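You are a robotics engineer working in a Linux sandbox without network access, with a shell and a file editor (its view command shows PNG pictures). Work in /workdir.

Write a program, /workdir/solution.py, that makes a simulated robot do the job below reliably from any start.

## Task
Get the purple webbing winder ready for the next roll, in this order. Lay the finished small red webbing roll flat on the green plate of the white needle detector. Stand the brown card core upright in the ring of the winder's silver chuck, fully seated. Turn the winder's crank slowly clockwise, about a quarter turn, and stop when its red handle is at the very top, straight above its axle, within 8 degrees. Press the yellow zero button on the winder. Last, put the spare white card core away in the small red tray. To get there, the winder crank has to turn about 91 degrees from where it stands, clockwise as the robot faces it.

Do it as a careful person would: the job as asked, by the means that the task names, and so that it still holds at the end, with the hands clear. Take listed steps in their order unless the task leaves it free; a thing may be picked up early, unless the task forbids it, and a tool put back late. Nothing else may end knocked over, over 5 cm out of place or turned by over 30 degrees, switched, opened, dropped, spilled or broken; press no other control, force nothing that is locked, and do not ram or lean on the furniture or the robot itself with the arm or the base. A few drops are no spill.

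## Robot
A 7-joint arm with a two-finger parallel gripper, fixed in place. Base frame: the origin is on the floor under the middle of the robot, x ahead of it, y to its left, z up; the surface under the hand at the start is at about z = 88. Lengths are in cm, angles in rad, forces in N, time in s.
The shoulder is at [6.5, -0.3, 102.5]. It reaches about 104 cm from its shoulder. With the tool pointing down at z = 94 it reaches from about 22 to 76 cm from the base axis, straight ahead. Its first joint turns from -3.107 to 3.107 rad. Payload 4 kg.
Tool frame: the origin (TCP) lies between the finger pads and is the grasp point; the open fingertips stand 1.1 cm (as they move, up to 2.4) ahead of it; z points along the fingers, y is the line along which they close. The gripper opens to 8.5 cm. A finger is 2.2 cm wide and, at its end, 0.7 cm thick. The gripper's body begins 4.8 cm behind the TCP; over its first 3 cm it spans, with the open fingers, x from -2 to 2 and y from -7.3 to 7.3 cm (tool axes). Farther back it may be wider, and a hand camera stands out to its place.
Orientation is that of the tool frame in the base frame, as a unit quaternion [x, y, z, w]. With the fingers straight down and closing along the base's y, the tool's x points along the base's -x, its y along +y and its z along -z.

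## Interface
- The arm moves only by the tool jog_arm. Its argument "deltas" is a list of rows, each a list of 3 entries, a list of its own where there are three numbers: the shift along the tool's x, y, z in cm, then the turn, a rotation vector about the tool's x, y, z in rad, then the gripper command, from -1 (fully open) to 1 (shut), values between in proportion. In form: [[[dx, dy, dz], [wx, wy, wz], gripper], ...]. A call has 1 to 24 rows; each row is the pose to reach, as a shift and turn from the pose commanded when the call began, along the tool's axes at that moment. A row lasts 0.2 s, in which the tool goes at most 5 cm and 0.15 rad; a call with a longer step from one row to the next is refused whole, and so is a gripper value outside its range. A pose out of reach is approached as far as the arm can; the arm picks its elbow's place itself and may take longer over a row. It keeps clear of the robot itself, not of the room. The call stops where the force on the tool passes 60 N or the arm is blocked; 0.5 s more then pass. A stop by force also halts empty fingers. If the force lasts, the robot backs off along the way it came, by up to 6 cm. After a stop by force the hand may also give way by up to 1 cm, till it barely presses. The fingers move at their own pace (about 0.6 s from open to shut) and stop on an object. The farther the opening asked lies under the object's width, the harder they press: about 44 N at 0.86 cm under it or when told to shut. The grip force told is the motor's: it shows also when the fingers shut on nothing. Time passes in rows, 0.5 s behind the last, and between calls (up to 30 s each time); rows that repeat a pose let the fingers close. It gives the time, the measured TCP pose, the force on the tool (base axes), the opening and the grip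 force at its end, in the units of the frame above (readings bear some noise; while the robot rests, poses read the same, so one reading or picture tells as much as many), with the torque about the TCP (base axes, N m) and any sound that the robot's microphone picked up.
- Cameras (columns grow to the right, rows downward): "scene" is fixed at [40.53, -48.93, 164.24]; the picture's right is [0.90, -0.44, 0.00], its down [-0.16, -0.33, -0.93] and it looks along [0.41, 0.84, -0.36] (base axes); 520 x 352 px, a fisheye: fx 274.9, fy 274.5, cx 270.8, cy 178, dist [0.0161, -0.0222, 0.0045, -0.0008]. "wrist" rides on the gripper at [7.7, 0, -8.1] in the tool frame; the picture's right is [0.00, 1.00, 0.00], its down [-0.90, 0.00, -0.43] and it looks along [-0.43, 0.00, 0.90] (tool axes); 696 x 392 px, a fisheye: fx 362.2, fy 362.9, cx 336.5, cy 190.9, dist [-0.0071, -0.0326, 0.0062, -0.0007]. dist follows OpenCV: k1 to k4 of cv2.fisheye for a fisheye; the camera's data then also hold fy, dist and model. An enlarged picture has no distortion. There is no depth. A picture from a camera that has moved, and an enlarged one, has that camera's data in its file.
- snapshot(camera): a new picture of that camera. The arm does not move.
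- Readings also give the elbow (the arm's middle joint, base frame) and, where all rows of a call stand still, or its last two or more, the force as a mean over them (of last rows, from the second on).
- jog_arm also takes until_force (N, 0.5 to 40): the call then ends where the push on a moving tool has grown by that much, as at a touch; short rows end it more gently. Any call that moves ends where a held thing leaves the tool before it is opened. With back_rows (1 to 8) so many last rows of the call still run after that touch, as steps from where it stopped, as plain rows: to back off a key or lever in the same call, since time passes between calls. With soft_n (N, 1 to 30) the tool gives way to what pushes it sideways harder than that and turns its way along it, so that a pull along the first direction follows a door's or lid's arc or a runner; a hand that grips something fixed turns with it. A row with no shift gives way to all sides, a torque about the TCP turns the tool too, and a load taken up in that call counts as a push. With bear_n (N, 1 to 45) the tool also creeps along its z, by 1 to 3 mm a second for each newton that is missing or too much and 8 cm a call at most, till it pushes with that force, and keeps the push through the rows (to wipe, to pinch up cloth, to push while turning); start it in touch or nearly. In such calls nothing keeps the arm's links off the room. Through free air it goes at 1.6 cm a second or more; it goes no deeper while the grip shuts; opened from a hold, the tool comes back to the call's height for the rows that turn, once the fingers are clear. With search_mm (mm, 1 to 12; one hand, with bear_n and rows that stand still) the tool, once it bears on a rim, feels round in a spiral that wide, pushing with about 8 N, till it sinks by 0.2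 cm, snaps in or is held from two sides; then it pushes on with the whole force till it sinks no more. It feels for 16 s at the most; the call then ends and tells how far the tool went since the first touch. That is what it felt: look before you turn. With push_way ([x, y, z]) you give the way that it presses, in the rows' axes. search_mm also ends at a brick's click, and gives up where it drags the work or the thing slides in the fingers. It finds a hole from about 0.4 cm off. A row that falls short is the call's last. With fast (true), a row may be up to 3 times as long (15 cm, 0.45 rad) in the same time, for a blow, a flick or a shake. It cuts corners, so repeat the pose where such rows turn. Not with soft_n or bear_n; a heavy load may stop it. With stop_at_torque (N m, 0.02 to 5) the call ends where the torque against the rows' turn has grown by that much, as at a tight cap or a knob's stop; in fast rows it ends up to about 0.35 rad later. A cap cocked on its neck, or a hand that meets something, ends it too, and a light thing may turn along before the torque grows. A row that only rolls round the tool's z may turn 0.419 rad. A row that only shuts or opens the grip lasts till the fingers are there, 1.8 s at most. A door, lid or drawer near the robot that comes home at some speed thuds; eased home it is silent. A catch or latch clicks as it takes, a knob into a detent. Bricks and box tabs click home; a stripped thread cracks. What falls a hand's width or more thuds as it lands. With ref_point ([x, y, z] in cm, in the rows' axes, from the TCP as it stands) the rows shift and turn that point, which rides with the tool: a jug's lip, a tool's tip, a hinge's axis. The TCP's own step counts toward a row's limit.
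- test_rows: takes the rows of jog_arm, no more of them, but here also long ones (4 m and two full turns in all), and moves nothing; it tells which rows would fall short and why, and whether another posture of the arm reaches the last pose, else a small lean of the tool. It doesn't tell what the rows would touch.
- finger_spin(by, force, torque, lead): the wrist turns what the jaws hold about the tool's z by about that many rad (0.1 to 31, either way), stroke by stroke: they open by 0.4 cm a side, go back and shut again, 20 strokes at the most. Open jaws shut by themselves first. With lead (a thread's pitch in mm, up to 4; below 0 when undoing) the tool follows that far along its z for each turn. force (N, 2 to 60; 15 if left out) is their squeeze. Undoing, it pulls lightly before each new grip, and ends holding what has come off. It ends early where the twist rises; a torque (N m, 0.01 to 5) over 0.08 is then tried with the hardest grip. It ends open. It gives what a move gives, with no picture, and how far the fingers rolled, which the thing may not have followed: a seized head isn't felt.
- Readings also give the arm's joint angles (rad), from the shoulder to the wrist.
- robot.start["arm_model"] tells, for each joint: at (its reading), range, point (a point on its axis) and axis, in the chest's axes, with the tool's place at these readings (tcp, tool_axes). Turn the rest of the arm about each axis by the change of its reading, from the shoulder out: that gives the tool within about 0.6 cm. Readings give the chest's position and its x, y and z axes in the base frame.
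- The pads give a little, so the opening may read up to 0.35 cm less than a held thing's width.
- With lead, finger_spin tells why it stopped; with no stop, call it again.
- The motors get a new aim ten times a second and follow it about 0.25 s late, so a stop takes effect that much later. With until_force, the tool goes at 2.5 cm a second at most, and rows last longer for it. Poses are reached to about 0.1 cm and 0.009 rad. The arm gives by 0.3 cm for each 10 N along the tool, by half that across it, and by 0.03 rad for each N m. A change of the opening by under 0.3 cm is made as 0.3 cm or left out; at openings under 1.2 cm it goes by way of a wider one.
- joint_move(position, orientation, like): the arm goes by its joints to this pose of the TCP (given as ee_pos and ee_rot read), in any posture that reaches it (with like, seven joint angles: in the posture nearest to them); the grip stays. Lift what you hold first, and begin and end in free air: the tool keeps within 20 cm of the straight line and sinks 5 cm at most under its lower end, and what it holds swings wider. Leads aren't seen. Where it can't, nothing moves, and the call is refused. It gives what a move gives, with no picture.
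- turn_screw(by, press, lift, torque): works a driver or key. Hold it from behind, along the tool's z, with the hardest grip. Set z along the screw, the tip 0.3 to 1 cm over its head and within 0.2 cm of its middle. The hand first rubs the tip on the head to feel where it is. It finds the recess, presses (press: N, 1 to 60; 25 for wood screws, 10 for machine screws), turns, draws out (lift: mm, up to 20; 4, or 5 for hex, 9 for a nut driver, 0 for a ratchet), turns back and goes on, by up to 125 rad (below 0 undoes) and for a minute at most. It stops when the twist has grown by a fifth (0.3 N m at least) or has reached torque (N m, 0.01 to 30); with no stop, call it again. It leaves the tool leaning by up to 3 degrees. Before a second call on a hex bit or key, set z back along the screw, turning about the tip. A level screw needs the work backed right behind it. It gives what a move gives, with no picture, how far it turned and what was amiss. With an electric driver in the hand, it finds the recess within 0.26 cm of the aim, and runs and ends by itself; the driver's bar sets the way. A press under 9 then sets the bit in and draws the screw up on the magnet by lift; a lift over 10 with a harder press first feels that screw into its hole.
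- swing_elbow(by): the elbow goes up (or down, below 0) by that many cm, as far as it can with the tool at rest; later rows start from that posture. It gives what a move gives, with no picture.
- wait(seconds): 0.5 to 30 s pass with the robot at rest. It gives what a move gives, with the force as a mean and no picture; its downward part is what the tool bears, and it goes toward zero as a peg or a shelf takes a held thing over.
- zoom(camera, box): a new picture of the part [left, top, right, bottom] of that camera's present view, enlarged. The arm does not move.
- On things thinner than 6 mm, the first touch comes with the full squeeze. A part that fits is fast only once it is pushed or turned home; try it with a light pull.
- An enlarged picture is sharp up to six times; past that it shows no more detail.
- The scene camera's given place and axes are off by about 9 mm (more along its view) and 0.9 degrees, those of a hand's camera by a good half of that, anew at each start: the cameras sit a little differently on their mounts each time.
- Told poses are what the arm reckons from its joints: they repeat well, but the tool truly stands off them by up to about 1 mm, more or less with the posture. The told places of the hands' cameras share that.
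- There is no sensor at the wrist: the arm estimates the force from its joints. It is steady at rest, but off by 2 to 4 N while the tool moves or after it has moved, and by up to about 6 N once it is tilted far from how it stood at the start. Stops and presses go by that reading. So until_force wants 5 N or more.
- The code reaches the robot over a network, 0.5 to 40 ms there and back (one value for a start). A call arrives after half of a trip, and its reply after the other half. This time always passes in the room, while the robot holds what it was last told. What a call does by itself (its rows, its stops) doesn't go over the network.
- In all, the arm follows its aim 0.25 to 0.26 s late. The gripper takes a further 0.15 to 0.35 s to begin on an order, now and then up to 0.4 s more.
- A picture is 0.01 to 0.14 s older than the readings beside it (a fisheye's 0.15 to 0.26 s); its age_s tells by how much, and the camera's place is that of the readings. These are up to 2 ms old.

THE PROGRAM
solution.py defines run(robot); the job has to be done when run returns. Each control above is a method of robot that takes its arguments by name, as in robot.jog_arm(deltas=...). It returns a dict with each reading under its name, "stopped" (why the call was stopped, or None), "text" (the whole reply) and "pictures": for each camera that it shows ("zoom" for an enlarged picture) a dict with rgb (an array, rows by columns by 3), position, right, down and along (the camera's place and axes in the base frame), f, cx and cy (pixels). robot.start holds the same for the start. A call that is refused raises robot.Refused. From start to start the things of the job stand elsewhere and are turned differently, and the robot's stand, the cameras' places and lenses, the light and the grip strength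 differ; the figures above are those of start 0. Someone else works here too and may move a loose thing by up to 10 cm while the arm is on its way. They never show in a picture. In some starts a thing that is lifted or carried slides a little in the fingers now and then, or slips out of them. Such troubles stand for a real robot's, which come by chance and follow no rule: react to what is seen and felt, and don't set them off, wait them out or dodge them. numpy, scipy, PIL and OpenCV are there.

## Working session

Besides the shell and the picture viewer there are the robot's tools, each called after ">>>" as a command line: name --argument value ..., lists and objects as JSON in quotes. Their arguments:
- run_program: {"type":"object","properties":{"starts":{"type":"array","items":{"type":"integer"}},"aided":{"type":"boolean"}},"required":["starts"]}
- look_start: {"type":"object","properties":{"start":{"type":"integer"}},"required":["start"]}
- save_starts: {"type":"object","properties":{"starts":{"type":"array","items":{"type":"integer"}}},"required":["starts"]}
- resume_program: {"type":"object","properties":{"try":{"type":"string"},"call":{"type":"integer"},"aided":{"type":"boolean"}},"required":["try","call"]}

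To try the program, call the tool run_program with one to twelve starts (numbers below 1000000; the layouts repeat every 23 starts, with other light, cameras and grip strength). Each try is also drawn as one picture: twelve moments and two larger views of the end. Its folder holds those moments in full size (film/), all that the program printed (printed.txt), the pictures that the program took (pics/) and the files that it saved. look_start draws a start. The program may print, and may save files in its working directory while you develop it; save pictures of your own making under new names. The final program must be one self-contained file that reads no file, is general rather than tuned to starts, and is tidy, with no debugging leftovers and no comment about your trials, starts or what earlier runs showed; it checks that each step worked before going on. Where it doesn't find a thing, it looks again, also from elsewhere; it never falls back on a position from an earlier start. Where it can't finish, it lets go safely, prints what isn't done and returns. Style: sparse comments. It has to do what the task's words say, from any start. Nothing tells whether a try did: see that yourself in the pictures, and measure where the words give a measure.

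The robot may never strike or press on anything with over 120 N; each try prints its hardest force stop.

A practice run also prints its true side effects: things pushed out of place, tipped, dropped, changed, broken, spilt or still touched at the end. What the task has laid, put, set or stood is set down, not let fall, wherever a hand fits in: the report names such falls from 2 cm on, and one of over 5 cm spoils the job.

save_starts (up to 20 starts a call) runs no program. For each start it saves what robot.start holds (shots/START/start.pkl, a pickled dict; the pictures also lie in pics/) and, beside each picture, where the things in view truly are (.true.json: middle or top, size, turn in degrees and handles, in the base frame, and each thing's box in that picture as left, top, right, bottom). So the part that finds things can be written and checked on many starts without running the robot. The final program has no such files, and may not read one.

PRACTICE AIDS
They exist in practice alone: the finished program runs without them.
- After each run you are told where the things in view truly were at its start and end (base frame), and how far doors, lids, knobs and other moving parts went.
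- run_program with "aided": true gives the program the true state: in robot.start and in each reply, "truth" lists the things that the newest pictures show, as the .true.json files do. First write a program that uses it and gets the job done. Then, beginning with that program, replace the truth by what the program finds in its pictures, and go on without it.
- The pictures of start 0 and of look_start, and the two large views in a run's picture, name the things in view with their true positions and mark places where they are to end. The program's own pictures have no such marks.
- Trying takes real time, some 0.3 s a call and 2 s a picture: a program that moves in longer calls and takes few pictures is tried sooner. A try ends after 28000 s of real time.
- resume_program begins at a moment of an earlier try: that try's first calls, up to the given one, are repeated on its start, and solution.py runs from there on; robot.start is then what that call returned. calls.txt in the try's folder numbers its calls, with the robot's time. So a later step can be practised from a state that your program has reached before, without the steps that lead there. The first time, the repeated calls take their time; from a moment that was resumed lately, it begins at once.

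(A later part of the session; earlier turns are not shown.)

>>> run_program --starts '[700101,700102,700103,700104,700105,700106,700107,700108,700109,700110,700111,700112]'

```text
start 700101: the program ran to its end; ended at 251 s after 130 calls; force stops 0; side effects: none; picture: runs/040_start700101/film.png
truly, at the start (base frame, cm): small webbing roll middle [50.8, 27.0, 101.8], turned 179.0 degrees; needle detector plate top [66.8, -18.0, 94.3], turned -90.0 degrees; card core middle [34.9, 46.8, 90.7], turned 138.0 degrees; winder chuck top [50.8, 27.0, 99.4], turned -1.0 degrees; winder crank middle [39.1, 31.0, 97.4], turned to 88.9 degrees (shut 0.0, open 360.0); webbing winder zero button middle [65.8, 27.0, 104.5], slid to -0.0 (shut 0.0, open 0.4); card core middle [58.0, 42.8, 90.7], turned 51.0 degrees; red tray middle [32.6, -1.3, 90.7], turned -124.0 degrees; winder chuck middle [50.8, 27.0, 99.5], turned to 88.9 degrees (shut 0.0, open 360.0)
truly, at the end (base frame, cm): small webbing roll middle [64.8, -17.9, 95.5], turned 136.0 degrees; needle detector plate top [66.8, -18.0, 94.3], turned -90.0 degrees; card core middle [50.6, 26.8, 102.1], turned -159.0 degrees; winder chuck top [50.8, 27.0, 99.4], turned 91.0 degrees; winder crank middle [39.1, 26.9, 101.5], turned to 181.1 degrees (shut 0.0, open 360.0); webbing winder zero button middle [65.8, 27.0, 104.5], slid to -0.0 (shut 0.0, open 0.4); card core middle [32.6, -2.0, 91.1], turned -8.0 degrees; red tray middle [32.6, -1.3, 90.7], turned -124.0 degrees; winder chuck middle [50.8, 27.0, 99.5], turned to 181.1 degrees (shut 0.0, open 360.0)
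truly, parts that move: winder crank turns from 0 (shut) to 360 (open) degrees: 88.9 at the start, 88.8 to 181.1 on the way, 181.1 at the end; webbing winder zero button slides from 0 (shut) to 4 (open) mm: -0 at the start, -0 to 4 on the way, -0 at the end; winder chuck turns from 0 (shut) to 360 (open) degrees: 88.9 at the start, 88.8 to 181.1 on the way, 181.1 at the end; counting scale sample button slides from 0 (shut) to 4 (open) mm: -0 at the start, -0 to -0 on the way, -0 at the end; detector gain dial turns from 0 (shut) to 140 (open) degrees: 0 at the start, 0 to 0 on the way, 0 at the end; needle detector power switch turns from 0 (shut) to 90 (open) degrees: 0 at the start, 0 to 0 on the way, 0 at the end; sample size dial turns from 0 (shut) to 140 (open) degrees: 0 at the start, 0 to 0 on the way, 0 at the end; supply platter turns from 0 (shut) to 360 (open) degrees: -0 at the start, -71.6 to -0 on the way, -71.6 at the end

start 700102: the program ran to its end; ended at 257 s after 128 calls; force stops 0; side effects: none; picture: runs/040_start700102/film.png
truly, at the start (base frame, cm): small webbing roll middle [55.8, 22.0, 101.8], turned 179.0 degrees; needle detector plate top [71.8, -23.0, 94.3], turned -90.0 degrees; card core middle [37.6, 43.3, 90.7], turned -36.0 degrees; winder chuck top [55.8, 22.0, 99.4], turned -1.0 degrees; winder crank middle [44.1, 26.0, 97.4], turned to 88.9 degrees (shut 0.0, open 360.0); webbing winder zero button middle [70.8, 22.0, 104.5], slid to -0.0 (shut 0.0, open 0.4); card core middle [40.3, 30.1, 90.7], turned -96.0 degrees; red tray middle [47.0, -11.3, 90.7], turned -177.0 degrees; winder chuck middle [55.8, 22.0, 99.5], turned to 88.9 degrees (shut 0.0, open 360.0)
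truly, at the end (base frame, cm): small webbing roll middle [69.7, -22.7, 95.5], turned 164.0 degrees; needle detector plate top [71.8, -23.0, 94.3], turned -90.0 degrees; card core middle [55.6, 21.9, 102.1], turned 28.0 degrees; winder chuck top [55.8, 22.0, 99.4], turned 92.0 degrees; winder crank middle [44.1, 21.8, 101.5], turned to 181.9 degrees (shut 0.0, open 360.0); webbing winder zero button middle [70.8, 22.0, 104.5], slid to -0.0 (shut 0.0, open 0.4); card core middle [47.1, -11.1, 91.1], turned 159.0 degrees; red tray middle [47.0, -11.3, 90.7], turned -177.0 degrees; winder chuck middle [55.8, 22.0, 99.5], turned to 181.9 degrees (shut 0.0, open 360.0)
truly, parts that move: winder crank turns from 0 (shut) to 360 (open) degrees: 88.9 at the start, 88.7 to 181.9 on the way, 181.9 at the end; webbing winder zero button slides from 0 (shut) to 4 (open) mm: -0 at the start, -0 to 4 on the way, -0 at the end; winder chuck turns from 0 (shut) to 360 (open) degrees: 88.9 at the start, 88.7 to 181.9 on the way, 181.9 at the end; counting scale sample button slides from 0 (shut) to 4 (open) mm: -0 at the start, -0 to -0 on the way, -0 at the end; sample size dial turns from 0 (shut) to 140 (open) degrees: 0 at the start, 0 to 0 on the way, 0 at the end; detector gain dial turns from 0 (shut) to 140 (open) degrees: 0 at the start, 0 to 0 on the way, 0 at the end; needle detector power switch turns from 0 (shut) to 90 (open) degrees: 0 at the start, 0 to 0 on the way, 0 at the end; supply platter turns from 0 (shut) to 360 (open) degrees: -0 at the start, -72.4 to -0 on the way, -72.4 at the end

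start 700103: the program ran to its end; ended at 290 s after 148 calls; force stops 0; side effects: none; picture: runs/040_start700103/film.png
truly, at the start (base frame, cm): small webbing roll middle [60.8, 27.0, 101.8], turned 179.0 degrees; needle detector plate top [76.8, -18.0, 94.3], turned -90.0 degrees; card core middle [43.0, 48.3, 90.7], turned -27.0 degrees; winder chuck top [60.8, 27.0, 99.4], turned -1.0 degrees; winder crank middle [49.1, 31.0, 97.4], turned to 88.9 degrees (shut 0.0, open 360.0); webbing winder zero button middle [75.8, 27.0, 104.5], slid to -0.0 (shut 0.0, open 0.4); card core middle [54.7, 49.4, 90.7], turned 30.0 degrees; red tray middle [36.7, -18.6, 90.7], turned -161.0 degrees; winder chuck middle [60.8, 27.0, 99.5], turned to 88.9 degrees (shut 0.0, open 360.0)
truly, at the end (base frame, cm): small webbing roll middle [72.6, -18.2, 95.5], turned -153.0 degrees; needle detector plate top [76.8, -18.0, 94.3], turned -90.0 degrees; card core middle [60.4, 26.8, 102.1], turned 40.0 degrees; winder chuck top [60.8, 27.0, 99.4], turned 91.0 degrees; winder crank middle [49.1, 26.9, 101.5], turned to 181.2 degrees (shut 0.0, open 360.0); webbing winder zero button middle [75.8, 27.0, 104.5], slid to -0.0 (shut 0.0, open 0.4); card core middle [36.6, -19.1, 91.1], turned -70.0 degrees; red tray middle [36.7, -18.6, 90.7], turned -161.0 degrees; winder chuck middle [60.8, 27.0, 99.5], turned to 181.2 degrees (shut 0.0, open 360.0)
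truly, parts that move: winder crank turns from 0 (shut) to 360 (open) degrees: 88.9 at the start, 88.4 to 181.2 on the way, 181.2 at the end; webbing winder zero button slides from 0 (shut) to 4 (open) mm: -0 at the start, -0 to 4 on the way, -0 at the end; winder chuck turns from 0 (shut) to 360 (open) degrees: 88.9 at the start, 88.4 to 181.2 on the way, 181.2 at the end; counting scale sample button slides from 0 (shut) to 4 (open) mm: -0 at the start, -0 to -0 on the way, -0 at the end; sample size dial turns from 0 (shut) to 140 (open) degrees: 0 at the start, 0 to 0 on the way, 0 at the end; detector gain dial turns from 0 (shut) to 140 (open) degrees: 0 at the start, 0 to 0 on the way, 0 at the end; needle detector power switch turns from 0 (shut) to 90 (open) degrees: 0 at the start, 0 to 0 on the way, 0 at the end; supply platter turns from 0 (shut) to 360 (open) degrees: -0 at the start, -70.8 to -0 on the way, -70.8 at the end
Trying again: the red roll slipped out of the fingers.
Trying again: the hand was stopped on its way.

start 700104: the program ran to its end; ended at 247 s after 128 calls; force stops 0; side effects: none; picture: runs/040_start700104/film.png
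truly, at the start (base frame, cm): small webbing roll middle [50.8, 27.0, 101.8], turned 179.0 degrees; needle detector plate top [66.8, -18.0, 94.3], turned -90.0 degrees; card core middle [35.8, 23.4, 90.7], turned 30.0 degrees; winder chuck top [50.8, 27.0, 99.4], turned -1.0 degrees; winder crank middle [39.1, 31.0, 97.4], turned to 88.9 degrees (shut 0.0, open 360.0); webbing winder zero button middle [65.8, 27.0, 104.5], slid to -0.0 (shut 0.0, open 0.4); card core middle [25.2, 52.5, 90.7], turned -107.0 degrees; red tray middle [33.7, -10.3, 90.7], turned -109.0 degrees; winder chuck middle [50.8, 27.0, 99.5], turned to 88.9 degrees (shut 0.0, open 360.0)
truly, at the end (base frame, cm): small webbing roll middle [64.6, -17.8, 95.5], turned 135.0 degrees; needle detector plate top [66.8, -18.0, 94.3], turned -90.0 degrees; card core middle [50.7, 26.8, 102.1], turned 107.0 degrees; winder chuck top [50.8, 27.0, 99.4], turned 88.0 degrees; winder crank middle [39.1, 27.1, 101.5], turned to 178.1 degrees (shut 0.0, open 360.0); webbing winder zero button middle [65.8, 27.0, 104.5], slid to -0.0 (shut 0.0, open 0.4); card core middle [33.4, -10.3, 91.1], turned 145.0 degrees; red tray middle [33.7, -10.3, 90.7], turned -109.0 degrees; winder chuck middle [50.8, 27.0, 99.5], turned to 178.1 degrees (shut 0.0, open 360.0)
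truly, parts that move: winder crank turns from 0 (shut) to 360 (open) degrees: 88.9 at the start, 87.9 to 178.1 on the way, 178.1 at the end; webbing winder zero button slides from 0 (shut) to 4 (open) mm: -0 at the start, -0 to 4 on the way, -0 at the end; winder chuck turns from 0 (shut) to 360 (open) degrees: 88.9 at the start, 87.9 to 178.1 on the way, 178.1 at the end; counting scale sample button slides from 0 (shut) to 4 (open) mm: -0 at the start, -0 to -0 on the way, -0 at the end; detector gain dial turns from 0 (shut) to 140 (open) degrees: 0 at the start, 0 to 0 on the way, 0 at the end; needle detector power switch turns from 0 (shut) to 90 (open) degrees: 0 at the start, 0 to 0 on the way, 0 at the end; sample size dial turns from 0 (shut) to 140 (open) degrees: 0 at the start, 0 to 0 on the way, 0 at the end; supply platter turns from 0 (shut) to 360 (open) degrees: -0 at the start, -70.1 to -0 on the way, -70.1 at the end

start 700105: the program ran to its end; ended at 253 s after 130 calls; force stops 0; side effects: none; picture: runs/040_start700105/film.png
truly, at the start (base frame, cm): small webbing roll middle [50.8, 27.0, 101.8], turned 179.0 degrees; needle detector plate top [66.8, -18.0, 94.3], turned -90.0 degrees; card core middle [23.2, 46.8, 90.7], turned -65.0 degrees; winder chuck top [50.8, 27.0, 99.4], turned -1.0 degrees; winder crank middle [39.1, 31.0, 97.4], turned to 88.9 degrees (shut 0.0, open 360.0); webbing winder zero button middle [65.8, 27.0, 104.5], slid to -0.0 (shut 0.0, open 0.4); card core middle [65.1, 42.4, 90.7], turned -118.0 degrees; red tray middle [27.7, 18.0, 90.7], turned 91.0 degrees; winder chuck middle [50.8, 27.0, 99.5], turned to 88.9 degrees (shut 0.0, open 360.0)
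truly, at the end (base frame, cm): small webbing roll middle [64.7, -18.0, 95.5], turned 133.0 degrees; needle detector plate top [66.8, -18.0, 94.3], turned -90.0 degrees; card core middle [50.9, 26.9, 102.1], turned -16.0 degrees; winder chuck top [50.8, 27.0, 99.4], turned 92.0 degrees; winder crank middle [39.1, 26.8, 101.5], turned to 182.2 degrees (shut 0.0, open 360.0); webbing winder zero button middle [65.8, 27.0, 104.5], slid to -0.0 (shut 0.0, open 0.4); card core middle [27.8, 18.1, 91.1], turned -157.0 degrees; red tray middle [27.7, 18.0, 90.7], turned 91.0 degrees; winder chuck middle [50.8, 27.0, 99.5], turned to 182.2 degrees (shut 0.0, open 360.0)
truly, parts that move: winder crank turns from 0 (shut) to 360 (open) degrees: 88.9 at the start, 88.8 to 182.2 on the way, 182.2 at the end; webbing winder zero button slides from 0 (shut) to 4 (open) mm: -0 at the start, -0 to 4 on the way, -0 at the end; winder chuck turns from 0 (shut) to 360 (open) degrees: 88.9 at the start, 88.8 to 182.2 on the way, 182.2 at the end; counting scale sample button slides from 0 (shut) to 4 (open) mm: -0 at the start, -0 to -0 on the way, -0 at the end; detector gain dial turns from 0 (shut) to 140 (open) degrees: 0 at the start, 0 to 0 on the way, 0 at the end; needle detector power switch turns from 0 (shut) to 90 (open) degrees: 0 at the start, 0 to 0 on the way, 0 at the end; sample size dial turns from 0 (shut) to 140 (open) degrees: 0 at the start, 0 to 0 on the way, 0 at the end; supply platter turns from 0 (shut) to 360 (open) degrees: -0 at the start, -72.6 to -0 on the way, -72.6 at the end

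start 700106: the program ran to its end; ended at 262 s after 132 calls; force stops 0; side effects: none; picture: runs/040_start700106/film.png
truly, at the start (base frame, cm): small webbing roll middle [60.8, 32.0, 101.8], turned 179.0 degrees; needle detector plate top [76.8, -13.0, 94.3], turned -90.0 degrees; card core middle [41.4, 36.4, 90.7], turned -134.0 degrees; winder chuck top [60.8, 32.0, 99.4], turned -1.0 degrees; winder crank middle [49.1, 36.0, 97.4], turned to 88.9 degrees (shut 0.0, open 360.0); webbing winder zero button middle [75.8, 32.0, 104.5], slid to -0.0 (shut 0.0, open 0.4); card core middle [42.6, 56.6, 90.7], turned -131.0 degrees; red tray middle [37.3, -6.6, 90.7], turned -33.0 degrees; detector test card middle [36.0, -34.0, 88.4], turned -90.0 degrees; winder chuck middle [60.8, 32.0, 99.5], turned to 88.9 degrees (shut 0.0, open 360.0)
truly, at the end (base frame, cm): small webbing roll middle [74.7, -12.8, 95.5], turned -165.0 degrees; needle detector plate top [76.8, -13.0, 94.3], turned -90.0 degrees; card core middle [60.7, 32.0, 102.1], turned -55.0 degrees; winder chuck top [60.8, 32.0, 99.4], turned 91.0 degrees; winder crank middle [49.1, 31.9, 101.5], turned to 180.8 degrees (shut 0.0, open 360.0); webbing winder zero button middle [75.8, 32.0, 104.5], slid to -0.0 (shut 0.0, open 0.4); card core middle [37.4, -6.8, 91.1], turned -150.0 degrees; red tray middle [37.3, -6.6, 90.7], turned -33.0 degrees; winder chuck middle [60.8, 32.0, 99.5], turned to 180.8 degrees (shut 0.0, open 360.0)
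truly, parts that move: winder crank turns from 0 (shut) to 360 (open) degrees: 88.9 at the start, 88.3 to 180.8 on the way, 180.8 at the end; webbing winder zero button slides from 0 (shut) to 4 (open) mm: -0 at the start, -0 to 4 on the way, -0 at the end; winder chuck turns from 0 (shut) to 360 (open) degrees: 88.9 at the start, 88.3 to 180.8 on the way, 180.8 at the end; counting scale sample button slides from 0 (shut) to 4 (open) mm: -0 at the start, -0 to -0 on the way, -0 at the end; detector gain dial turns from 0 (shut) to 140 (open) degrees: 0 at the start, 0 to 0 on the way, 0 at the end; needle detector power switch turns from 0 (shut) to 90 (open) degrees: 0 at the start, 0 to 0 on the way, 0 at the end; sample size dial turns from 0 (shut) to 140 (open) degrees: 0 at the start, 0 to 0 on the way, 0 at the end; supply platter turns from 0 (shut) to 360 (open) degrees: -0 at the start, -72.1 to -0 on the way, -72.1 at the end

start 700107: the program ran to its end; ended at 247 s after 125 calls; force stops 0; side effects: none; picture: runs/040_start700107/film.png
truly, at the start (base frame, cm): small webbing roll middle [50.8, 27.0, 101.8], turned 179.0 degrees; needle detector plate top [66.8, -18.0, 94.3], turned -90.0 degrees; card core middle [31.3, 30.9, 90.7], turned -77.0 degrees; winder chuck top [50.8, 27.0, 99.4], turned -1.0 degrees; winder crank middle [39.1, 31.0, 97.4], turned to 88.9 degrees (shut 0.0, open 360.0); webbing winder zero button middle [65.8, 27.0, 104.5], slid to -0.0 (shut 0.0, open 0.4); card core middle [29.9, 39.6, 90.7], turned 20.0 degrees; red tray middle [38.5, -0.2, 90.7], turned 96.0 degrees; winder chuck middle [50.8, 27.0, 99.5], turned to 88.9 degrees (shut 0.0, open 360.0)
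truly, at the end (base frame, cm): small webbing roll middle [64.9, -17.8, 95.5], turned 134.0 degrees; needle detector plate top [66.8, -18.0, 94.3], turned -90.0 degrees; card core middle [50.9, 26.8, 102.1], turned -19.0 degrees; winder chuck top [50.8, 27.0, 99.4], turned 92.0 degrees; winder crank middle [39.1, 26.9, 101.5], turned to 181.6 degrees (shut 0.0, open 360.0); webbing winder zero button middle [65.8, 27.0, 104.5], slid to -0.0 (shut 0.0, open 0.4); card core middle [38.3, 0.0, 91.1], turned -40.0 degrees; red tray middle [38.5, -0.2, 90.7], turned 96.0 degrees; winder chuck middle [50.8, 27.0, 99.5], turned to 181.6 degrees (shut 0.0, open 360.0)
truly, parts that move: winder crank turns from 0 (shut) to 360 (open) degrees: 88.9 at the start, 88.2 to 181.6 on the way, 181.6 at the end; webbing winder zero button slides from 0 (shut) to 4 (open) mm: -0 at the start, -0 to 4 on the way, -0 at the end; winder chuck turns from 0 (shut) to 360 (open) degrees: 88.9 at the start, 88.2 to 181.6 on the way, 181.6 at the end; counting scale sample button slides from 0 (shut) to 4 (open) mm: -0 at the start, -0 to -0 on the way, -0 at the end; sample size dial turns from 0 (shut) to 140 (open) degrees: 0 at the start, 0 to 0 on the way, 0 at the end; detector gain dial turns from 0 (shut) to 140 (open) degrees: 0 at the start, 0 to 0 on the way, 0 at the end; needle detector power switch turns from 0 (shut) to 90 (open) degrees: 0 at the start, 0 to 0 on the way, 0 at the end; supply platter turns from 0 (shut) to 360 (open) degrees: -0 at the start, -72.5 to -0 on the way, -72.5 at the end

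start 700108: the program ran to its end; ended at 263 s after 136 calls; force stops 0; side effects: none; picture: runs/040_start700108/film.png
truly, at the start (base frame, cm): small webbing roll middle [50.8, 27.0, 101.8], turned 179.0 degrees; needle detector plate top [66.8, -18.0, 94.3], turned -90.0 degrees; card core middle [28.2, 38.0, 90.7], turned 174.0 degrees; winder chuck top [50.8, 27.0, 99.4], turned -1.0 degrees; winder crank middle [39.1, 31.0, 97.4], turned to 88.9 degrees (shut 0.0, open 360.0); webbing winder zero button middle [65.8, 27.0, 104.5], slid to -0.0 (shut 0.0, open 0.4); card core middle [39.6, 45.7, 90.7], turned -140.0 degrees; red tray middle [33.8, 13.4, 90.7], turned 19.0 degrees; winder chuck middle [50.8, 27.0, 99.5], turned to 88.9 degrees (shut 0.0, open 360.0)
truly, at the end (base frame, cm): small webbing roll middle [64.5, -17.7, 95.5], turned 135.0 degrees; needle detector plate top [66.8, -18.0, 94.3], turned -90.0 degrees; card core middle [51.2, 27.1, 102.1], turned -128.0 degrees; winder chuck top [50.8, 27.0, 99.4], turned 89.0 degrees; winder crank middle [39.1, 27.0, 101.5], turned to 179.4 degrees (shut 0.0, open 360.0); webbing winder zero button middle [65.8, 27.0, 104.5], slid to -0.0 (shut 0.0, open 0.4); card core middle [33.7, 13.5, 91.1], turned -121.0 degrees; red tray middle [33.8, 13.4, 90.7], turned 19.0 degrees; winder chuck middle [50.8, 27.0, 99.5], turned to 179.4 degrees (shut 0.0, open 360.0)
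truly, parts that move: winder crank turns from 0 (shut) to 360 (open) degrees: 88.9 at the start, 87.2 to 179.4 on the way, 179.4 at the end; webbing winder zero button slides from 0 (shut) to 4 (open) mm: -0 at the start, -0 to 4 on the way, -0 at the end; winder chuck turns from 0 (shut) to 360 (open) degrees: 88.9 at the start, 87.2 to 179.4 on the way, 179.4 at the end; counting scale sample button slides from 0 (shut) to 4 (open) mm: -0 at the start, -0 to -0 on the way, -0 at the end; detector gain dial turns from 0 (shut) to 140 (open) degrees: 0 at the start, 0 to 0 on the way, 0 at the end; needle detector power switch turns from 0 (shut) to 90 (open) degrees: 0 at the start, 0 to 0 on the way, 0 at the end; sample size dial turns from 0 (shut) to 140 (open) degrees: 0 at the start, 0 to 0 on the way, 0 at the end; supply platter turns from 0 (shut) to 360 (open) degrees: -0 at the start, -69.1 to -0 on the way, -69.1 at the end

start 700109: the program ran to its end; ended at 257 s after 131 calls; force stops 0; side effects: none; picture: runs/040_start700109/film.png
truly, at the start (base frame, cm): small webbing roll middle [60.8, 27.0, 101.8], turned 179.0 degrees; needle detector plate top [76.8, -18.0, 94.3], turned -90.0 degrees; card core middle [37.9, 16.1, 90.7], turned -81.0 degrees; winder chuck top [60.8, 27.0, 99.4], turned -1.0 degrees; winder crank middle [49.1, 31.0, 97.4], turned to 88.9 degrees (shut 0.0, open 360.0); card core middle [50.9, 41.4, 90.7], turned 80.0 degrees; red tray middle [37.9, 0.0, 90.7], turned 29.0 degrees
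truly, at the end (base frame, cm): small webbing roll middle [72.5, -17.8, 95.5], turned -180.0 degrees; needle detector plate top [76.8, -18.0, 94.3], turned -90.0 degrees; card core middle [60.7, 27.0, 102.1], turned 11.0 degrees; winder chuck top [60.8, 27.0, 99.4], turned 89.0 degrees; winder crank middle [49.1, 27.0, 101.5], turned to 179.3 degrees (shut 0.0, open 360.0); webbing winder zero button middle [75.8, 27.0, 104.5], slid to -0.0 (shut 0.0, open 0.4); card core middle [37.9, 0.2, 91.1], turned 8.0 degrees; red tray middle [37.9, 0.0, 90.7], turned 29.0 degrees; winder chuck middle [60.8, 27.0, 99.5], turned to 179.3 degrees (shut 0.0, open 360.0)
truly, parts that move: winder crank turns from 0 (shut) to 360 (open) degrees: 88.9 at the start, 87.9 to 179.3 on the way, 179.3 at the end; winder chuck turns from 0 (shut) to 360 (open) degrees: 88.9 at the start, 87.9 to 179.3 on the way, 179.3 at the end; webbing winder zero button slides from 0 (shut) to 4 (open) mm: -0 at the start, -0 to 4 on the way, -0 at the end; counting scale sample button slides from 0 (shut) to 4 (open) mm: -0 at the start, -0 to -0 on the way, -0 at the end; winder chuck turns from 0 (shut) to 360 (open) degrees: 88.9 at the start, 88.8 to 179.3 on the way, 179.3 at the end; detector gain dial turns from 0 (shut) to 140 (open) degrees: 0 at the start, 0 to 0 on the way, 0 at the end; needle detector power switch turns from 0 (shut) to 90 (open) degrees: 0 at the start, 0 to 0 on the way, 0 at the end; sample size dial turns from 0 (shut) to 140 (open) degrees: 0 at the start, 0 to 0 on the way, 0 at the end

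start 700110: the program ran to its end; ended at 249 s after 127 calls; force stops 0; side effects: none; picture: runs/040_start700110/film.png
truly, at the start (base frame, cm): small webbing roll middle [50.8, 27.0, 101.8], turned 179.0 degrees; needle detector plate top [66.8, -18.0, 94.3], turned -90.0 degrees; card core middle [25.6, 40.1, 90.7], turned -148.0 degrees; winder chuck top [50.8, 27.0, 99.4], turned -1.0 degrees; winder crank middle [39.1, 31.0, 97.4], turned to 88.9 degrees (shut 0.0, open 360.0); webbing winder zero button middle [65.8, 27.0, 104.5], slid to -0.0 (shut 0.0, open 0.4); card core middle [35.9, 38.4, 90.7], turned 160.0 degrees; red tray middle [27.0, 6.6, 90.7], turned -105.0 degrees; winder chuck middle [50.8, 27.0, 99.5], turned to 88.9 degrees (shut 0.0, open 360.0)
truly, at the end (base frame, cm): small webbing roll middle [64.6, -17.8, 95.5], turned 135.0 degrees; needle detector plate top [66.8, -18.0, 94.3], turned -90.0 degrees; card core middle [50.9, 27.1, 102.1], turned -104.0 degrees; winder chuck top [50.8, 27.0, 99.4], turned 90.0 degrees; winder crank middle [39.1, 27.0, 101.5], turned to 179.7 degrees (shut 0.0, open 360.0); webbing winder zero button middle [65.8, 27.0, 104.5], slid to -0.0 (shut 0.0, open 0.4); card core middle [26.8, 6.8, 91.1], turned 115.0 degrees; red tray middle [27.0, 6.6, 90.7], turned -106.0 degrees; winder chuck middle [50.8, 27.0, 99.5], turned to 179.7 degrees (shut 0.0, open 360.0)
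truly, parts that move: winder crank turns from 0 (shut) to 360 (open) degrees: 88.9 at the start, 88.7 to 179.7 on the way, 179.7 at the end; webbing winder zero button slides from 0 (shut) to 4 (open) mm: -0 at the start, -0 to 4 on the way, -0 at the end; winder chuck turns from 0 (shut) to 360 (open) degrees: 88.9 at the start, 88.7 to 179.7 on the way, 179.7 at the end; counting scale sample button slides from 0 (shut) to 4 (open) mm: -0 at the start, -0 to -0 on the way, -0 at the end; detector gain dial turns from 0 (shut) to 140 (open) degrees: 0 at the start, 0 to 0 on the way, 0 at the end; needle detector power switch turns from 0 (shut) to 90 (open) degrees: 0 at the start, 0 to 0 on the way, 0 at the end; sample size dial turns from 0 (shut) to 140 (open) degrees: 0 at the start, 0 to 0 on the way, 0 at the end; supply platter turns from 0 (shut) to 360 (open) degrees: -0 at the start, -70.6 to -0 on the way, -70.6 at the end

start 700111: the program ran to its end; ended at 249 s after 127 calls; force stops 0; side effects: none; picture: runs/040_start700111/film.png
truly, at the start (base frame, cm): small webbing roll middle [55.8, 27.0, 101.8], turned 179.0 degrees; needle detector plate top [71.8, -18.0, 94.3], turned -90.0 degrees; card core middle [28.3, 36.2, 90.7], turned 161.0 degrees; winder chuck top [55.8, 27.0, 99.4], turned -1.0 degrees; winder crank middle [44.1, 31.0, 97.4], turned to 88.9 degrees (shut 0.0, open 360.0); webbing winder zero button middle [70.8, 27.0, 104.5], slid to -0.0 (shut 0.0, open 0.4); card core middle [44.4, 49.3, 90.7], turned -173.0 degrees; red tray middle [38.9, -2.4, 90.7], turned 98.0 degrees; winder chuck middle [55.8, 27.0, 99.5], turned to 88.9 degrees (shut 0.0, open 360.0)
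truly, at the end (base frame, cm): small webbing roll middle [69.7, -17.7, 95.5], turned 135.0 degrees; needle detector plate top [71.8, -18.0, 94.3], turned -90.0 degrees; card core middle [55.9, 27.1, 102.1], turned -154.0 degrees; winder chuck top [55.8, 27.0, 99.4], turned 88.0 degrees; winder crank middle [44.1, 27.1, 101.5], turned to 177.8 degrees (shut 0.0, open 360.0); webbing winder zero button middle [70.8, 27.0, 104.5], slid to -0.0 (shut 0.0, open 0.4); card core middle [38.8, -2.6, 91.1], turned 126.0 degrees; red tray middle [38.9, -2.4, 90.7], turned 98.0 degrees; winder chuck middle [55.8, 27.0, 99.5], turned to 177.8 degrees (shut 0.0, open 360.0)
truly, parts that move: winder crank turns from 0 (shut) to 360 (open) degrees: 88.9 at the start, 87.2 to 178 on the way, 177.8 at the end; webbing winder zero button slides from 0 (shut) to 4 (open) mm: -0 at the start, -0 to 4 on the way, -0 at the end; winder chuck turns from 0 (shut) to 360 (open) degrees: 88.9 at the start, 87.2 to 178 on the way, 177.8 at the end; counting scale sample button slides from 0 (shut) to 4 (open) mm: -0 at the start, -0 to -0 on the way, -0 at the end; winder chuck turns from 0 (shut) to 360 (open) degrees: 88.9 at the start, 88.8 to 177.8 on the way, 177.8 at the end; detector gain dial turns from 0 (shut) to 140 (open) degrees: 0 at the start, 0 to 0 on the way, 0 at the end; needle detector power switch turns from 0 (shut) to 90 (open) degrees: 0 at the start, 0 to 0 on the way, 0 at the end; sample size dial turns from 0 (shut) to 140 (open) degrees: 0 at the start, 0 to 0 on the way, 0 at the end

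start 700112: the program ran to its end; ended at 305 s after 162 calls; force stops 0; side effects: none; picture: runs/040_start700112/film.png
truly, at the start (base frame, cm): small webbing roll middle [60.8, 22.0, 101.8], turned 179.0 degrees; needle detector plate top [76.8, -23.0, 94.3], turned -90.0 degrees; card core middle [40.0, 27.5, 90.7], turned 76.0 degrees; winder chuck top [60.8, 22.0, 99.4], turned -1.0 degrees; winder crank middle [49.1, 26.0, 97.4], turned to 88.9 degrees (shut 0.0, open 360.0); webbing winder zero button middle [75.8, 22.0, 104.5], slid to -0.0 (shut 0.0, open 0.4); card core middle [65.6, 36.8, 90.7], turned 170.0 degrees; red tray middle [38.8, -6.3, 90.7], turned 38.0 degrees; winder chuck middle [60.8, 22.0, 99.5], turned to 88.9 degrees (shut 0.0, open 360.0)
truly, at the end (base frame, cm): small webbing roll middle [70.5, -22.9, 95.5], turned -178.0 degrees; needle detector plate top [76.8, -23.0, 94.3], turned -90.0 degrees; card core middle [60.7, 22.0, 102.1], turned -178.0 degrees; winder chuck top [60.8, 22.0, 99.4], turned 89.0 degrees; winder crank middle [49.1, 22.0, 101.5], turned to 179.5 degrees (shut 0.0, open 360.0); webbing winder zero button middle [75.8, 22.0, 104.5], slid to -0.0 (shut 0.0, open 0.4); card core middle [38.8, -6.3, 91.1], turned 106.0 degrees; red tray middle [38.8, -6.3, 90.7], turned 38.0 degrees; winder chuck middle [60.8, 22.0, 99.5], turned to 179.5 degrees (shut 0.0, open 360.0)
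truly, parts that move: winder crank turns from 0 (shut) to 360 (open) degrees: 88.9 at the start, 88.3 to 179.5 on the way, 179.5 at the end; webbing winder zero button slides from 0 (shut) to 4 (open) mm: -0 at the start, -0 to 4 on the way, -0 at the end; winder chuck turns from 0 (shut) to 360 (open) degrees: 88.9 at the start, 88.3 to 179.5 on the way, 179.5 at the end; counting scale sample button slides from 0 (shut) to 4 (open) mm: -0 at the start, -0 to -0 on the way, -0 at the end; sample size dial turns from 0 (shut) to 140 (open) degrees: 0 at the start, 0 to 0 on the way, 0 at the end; detector gain dial turns from 0 (shut) to 140 (open) degrees: 0 at the start, 0 to 0 on the way, 0 at the end; needle detector power switch turns from 0 (shut) to 90 (open) degrees: 0 at the start, 0 to 0 on the way, 0 at the end; supply platter turns from 0 (shut) to 360 (open) degrees: -0 at the start, -70.3 to -0 on the way, -70.3 at the end
Trying again: the white core slipped out of the fingers.
```

View /workdir/runs/040_start700103/film.png

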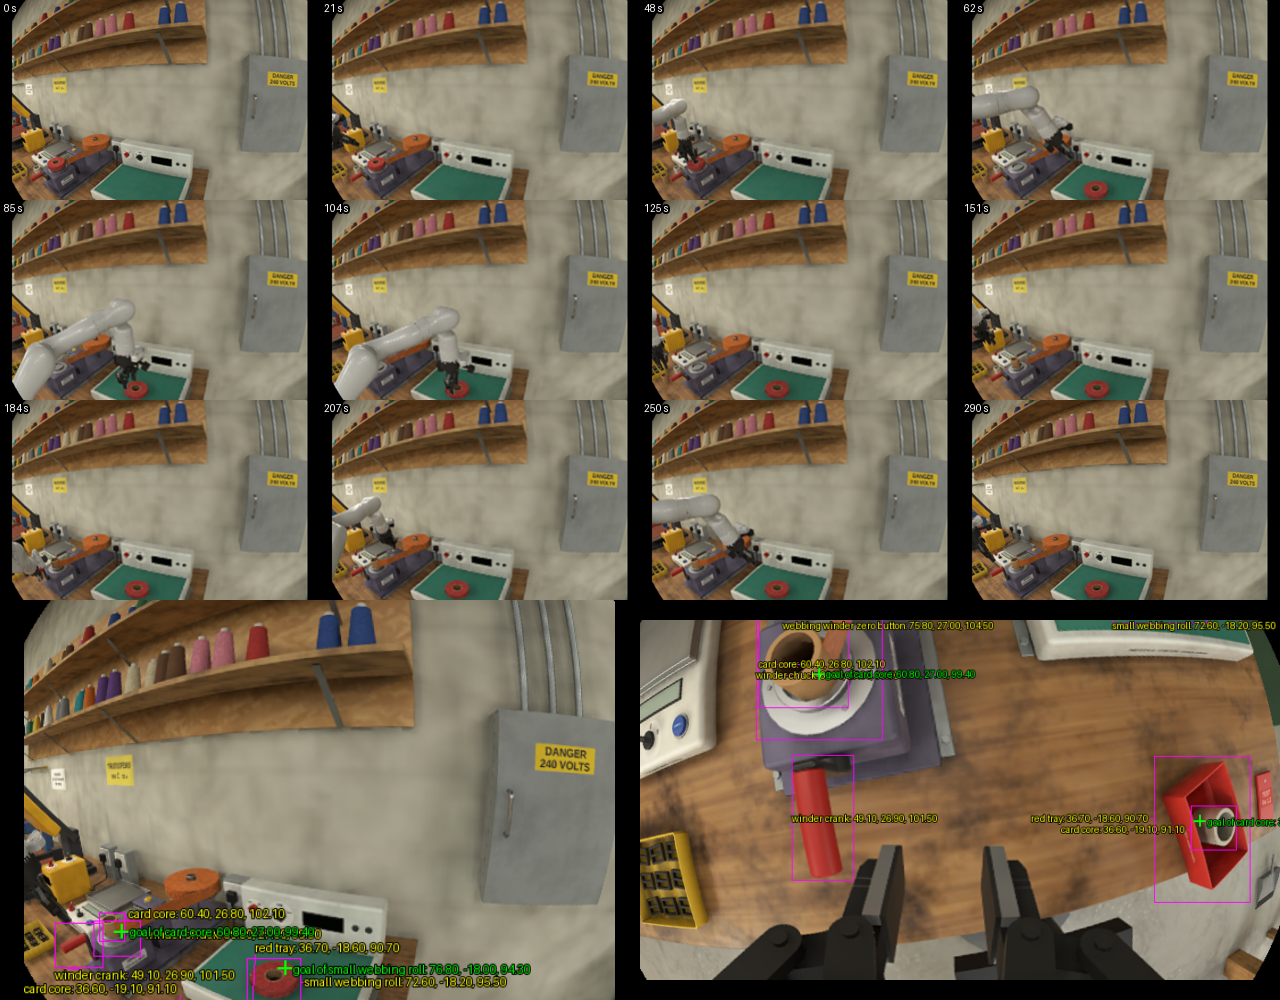

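```bash
cd /workdir; sed -n 1,60p runs/040_start700103/calls.txt | tr '\n' ';' ; ls runs/040_start700103/pics | head -40 | tr '\n' ' '; cat /tmp/pv.py; grep -n "stopped\|left" runs/039_start4005/trace.txt | cut -c1-330
```

```text
1 1.2 s jog_arm;2 10.1 s joint_move;3 10.8 s jog_arm;4 10.8 s snapshot;5 15.1 s jog_arm;6 15.8 s jog_arm;7 15.8 s snapshot;8 20.0 s jog_arm;9 20.7 s jog_arm;10 20.7 s snapshot;11 24.3 s jog_arm;12 25.0 s jog_arm;13 25.0 s snapshot;14 32.6 s jog_arm;15 33.4 s jog_arm;16 33.4 s snapshot;17 41.5 s jog_arm;18 42.2 s jog_arm;19 42.2 s snapshot;20 43.1 s jog_arm;21 46.0 s jog_arm;22 47.8 s jog_arm;23 50.5 s jog_arm;24 56.3 s jog_arm;25 56.8 s jog_arm;26 61.8 s jog_arm;27 62.5 s jog_arm;28 62.5 s snapshot;29 65.4 s jog_arm;30 66.1 s jog_arm;31 66.1 s snapshot;32 72.1 s jog_arm;33 74.0 s jog_arm;34 74.8 s jog_arm;35 74.8 s snapshot;36 77.5 s jog_arm;37 78.3 s jog_arm;38 78.3 s snapshot;39 85.0 s jog_arm;40 85.7 s jog_arm;41 85.7 s snapshot;42 86.7 s jog_arm;43 89.6 s jog_arm;44 91.0 s jog_arm;45 92.7 s jog_arm;46 94.7 s jog_arm;47 95.4 s jog_arm;48 95.4 s snapshot;49 96.2 s jog_arm;50 99.7 s jog_arm;51 101.0 s jog_arm;52 104.4 s jog_arm;53 108.5 s jog_arm;54 109.2 s jog_arm;55 109.2 s snapshot;56 112.1 s jog_arm;57 112.8 s jog_arm;58 112.8 s snapshot;59 118.5 s jog_arm;60 119.2 s jog_arm;000_scene.json 000_scene.png 000_wrist.json 000_wrist.png 005_wrist.json 005_wrist.png 009_wrist.json 009_wrist.png 013_wrist.json 013_wrist.png 016_wrist.json 016_wrist.png 020_wrist.json 020_wrist.png 024_wrist.json 024_wrist.png 036_wrist.json 036_wrist.png 039_wrist.json 039_wrist.png 044_wrist.json 044_wrist.png 048_wrist.json 048_wrist.png 052_wrist.json 052_wrist.png 060_wrist.json 060_wrist.png 069_wrist.json 069_wrist.png 073_wrist.json 073_wrist.png 077_wrist.json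 077_wrist.png 081_wrist.json 081_wrist.png 089_wrist.json 089_wrist.png 098_wrist.json 098_wrist.png import sys,glob,cv2,numpy as np
run=sys.argv[1]; a,b=int(sys.argv[2]),int(sys.argv[3]); cols=int(sys.argv[4]) if len(sys.argv)>4 else 3
fs=sorted(glob.glob(f'/workdir/runs/{run}/pics/*_wrist.png'),key=lambda f:int(f.split('/')[-1].split('_')[0]))
ims=[]
for f in fs[a:b]:
    im=cv2.imread(f); cv2.putText(im,f.split('/')[-1][:-10],(10,30),0,1,(0,255,0),2); ims.append(im)
while len(ims)%cols: ims.append(ims[0]*0)
G=np.vstack([np.hstack(ims[i:i+cols]) for i in range(0,len(ims),cols)])
k=min(1,1600/G.shape[1]); cv2.imwrite('/workdir/v/g.png',cv2.resize(G,None,fx=k,fy=k,interpolation=cv2.INTER_AREA)); print(len(fs))
38:jog_arm 17 {'until_force': 7} 101.2 [63.91, -21.48, 97.09] [-1.0, 1.4, 1.1] 3.81 [-0.347, 0.803, 0.03, 0.883, -0.024, 1.447, 0.106] ["stopped in row 14: the force on the tool changed by as much as was asked; the commanded pose now lies on the row's line, as far along as the tool got"] 11 []
81:jog_arm 18 {'until_force': 7} 197.6 [50.43, 28.48, 105.65] [0.6, 1.4, 1.1] 0.91 [0.77, 0.539, 0.367, 1.119, -0.175, 1.51, 0.075] ["stopped in row 10: the force on the tool changed by as much as was asked; the commanded pose now lies on the row's line, as far along as the tool got"] 24 []
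92:jog_arm 11 {} 215.8 [49.77, 28.88, 109.09] [-0.7, 2.1, -1.6] 0.0 [0.806, 0.527, 0.435, 1.038, -0.208, 1.606, 0.087] ['stopped in row 1: the held thing left the tool; the commanded pose is now the measured one'] 28 []
109:jog_arm 18 {'until_force': 7} 254.0 [49.65, 29.0, 104.71] [-2.0, 1.4, 0.6] 0.8 [0.874, 0.559, 0.545, 1.154, -0.279, 1.508, 0.147] ["stopped in row 15: the force on the tool changed by as much as was asked; the commanded pose now lies on the row's line, as far along as the tool got"] 33 []
141:jog_arm 14 {} 334.4 [39.23, 16.54, 113.03] [-0.2, 2.8, -1.3] 0.0 [0.576, 0.131, 0.147, 1.447, -0.024, 1.564, 0.003] ['heard: thud', 'stopped in row 14: the held thing left the tool; the commanded pose is now the measured one'] 40 []
176:jog_arm 24 {'until_force': 7} 419.2 [39.0, -3.9, 93.59] [-1.8, 1.6, 2.4] 1.01 [-0.058, 0.194, 0.075, 2.035, -0.019, 0.908, -0.127] ["stopped in row 24: the force on the tool changed by as much as was asked; the commanded pose now lies on the row's line, as far along as the tool got"] 52 []
```

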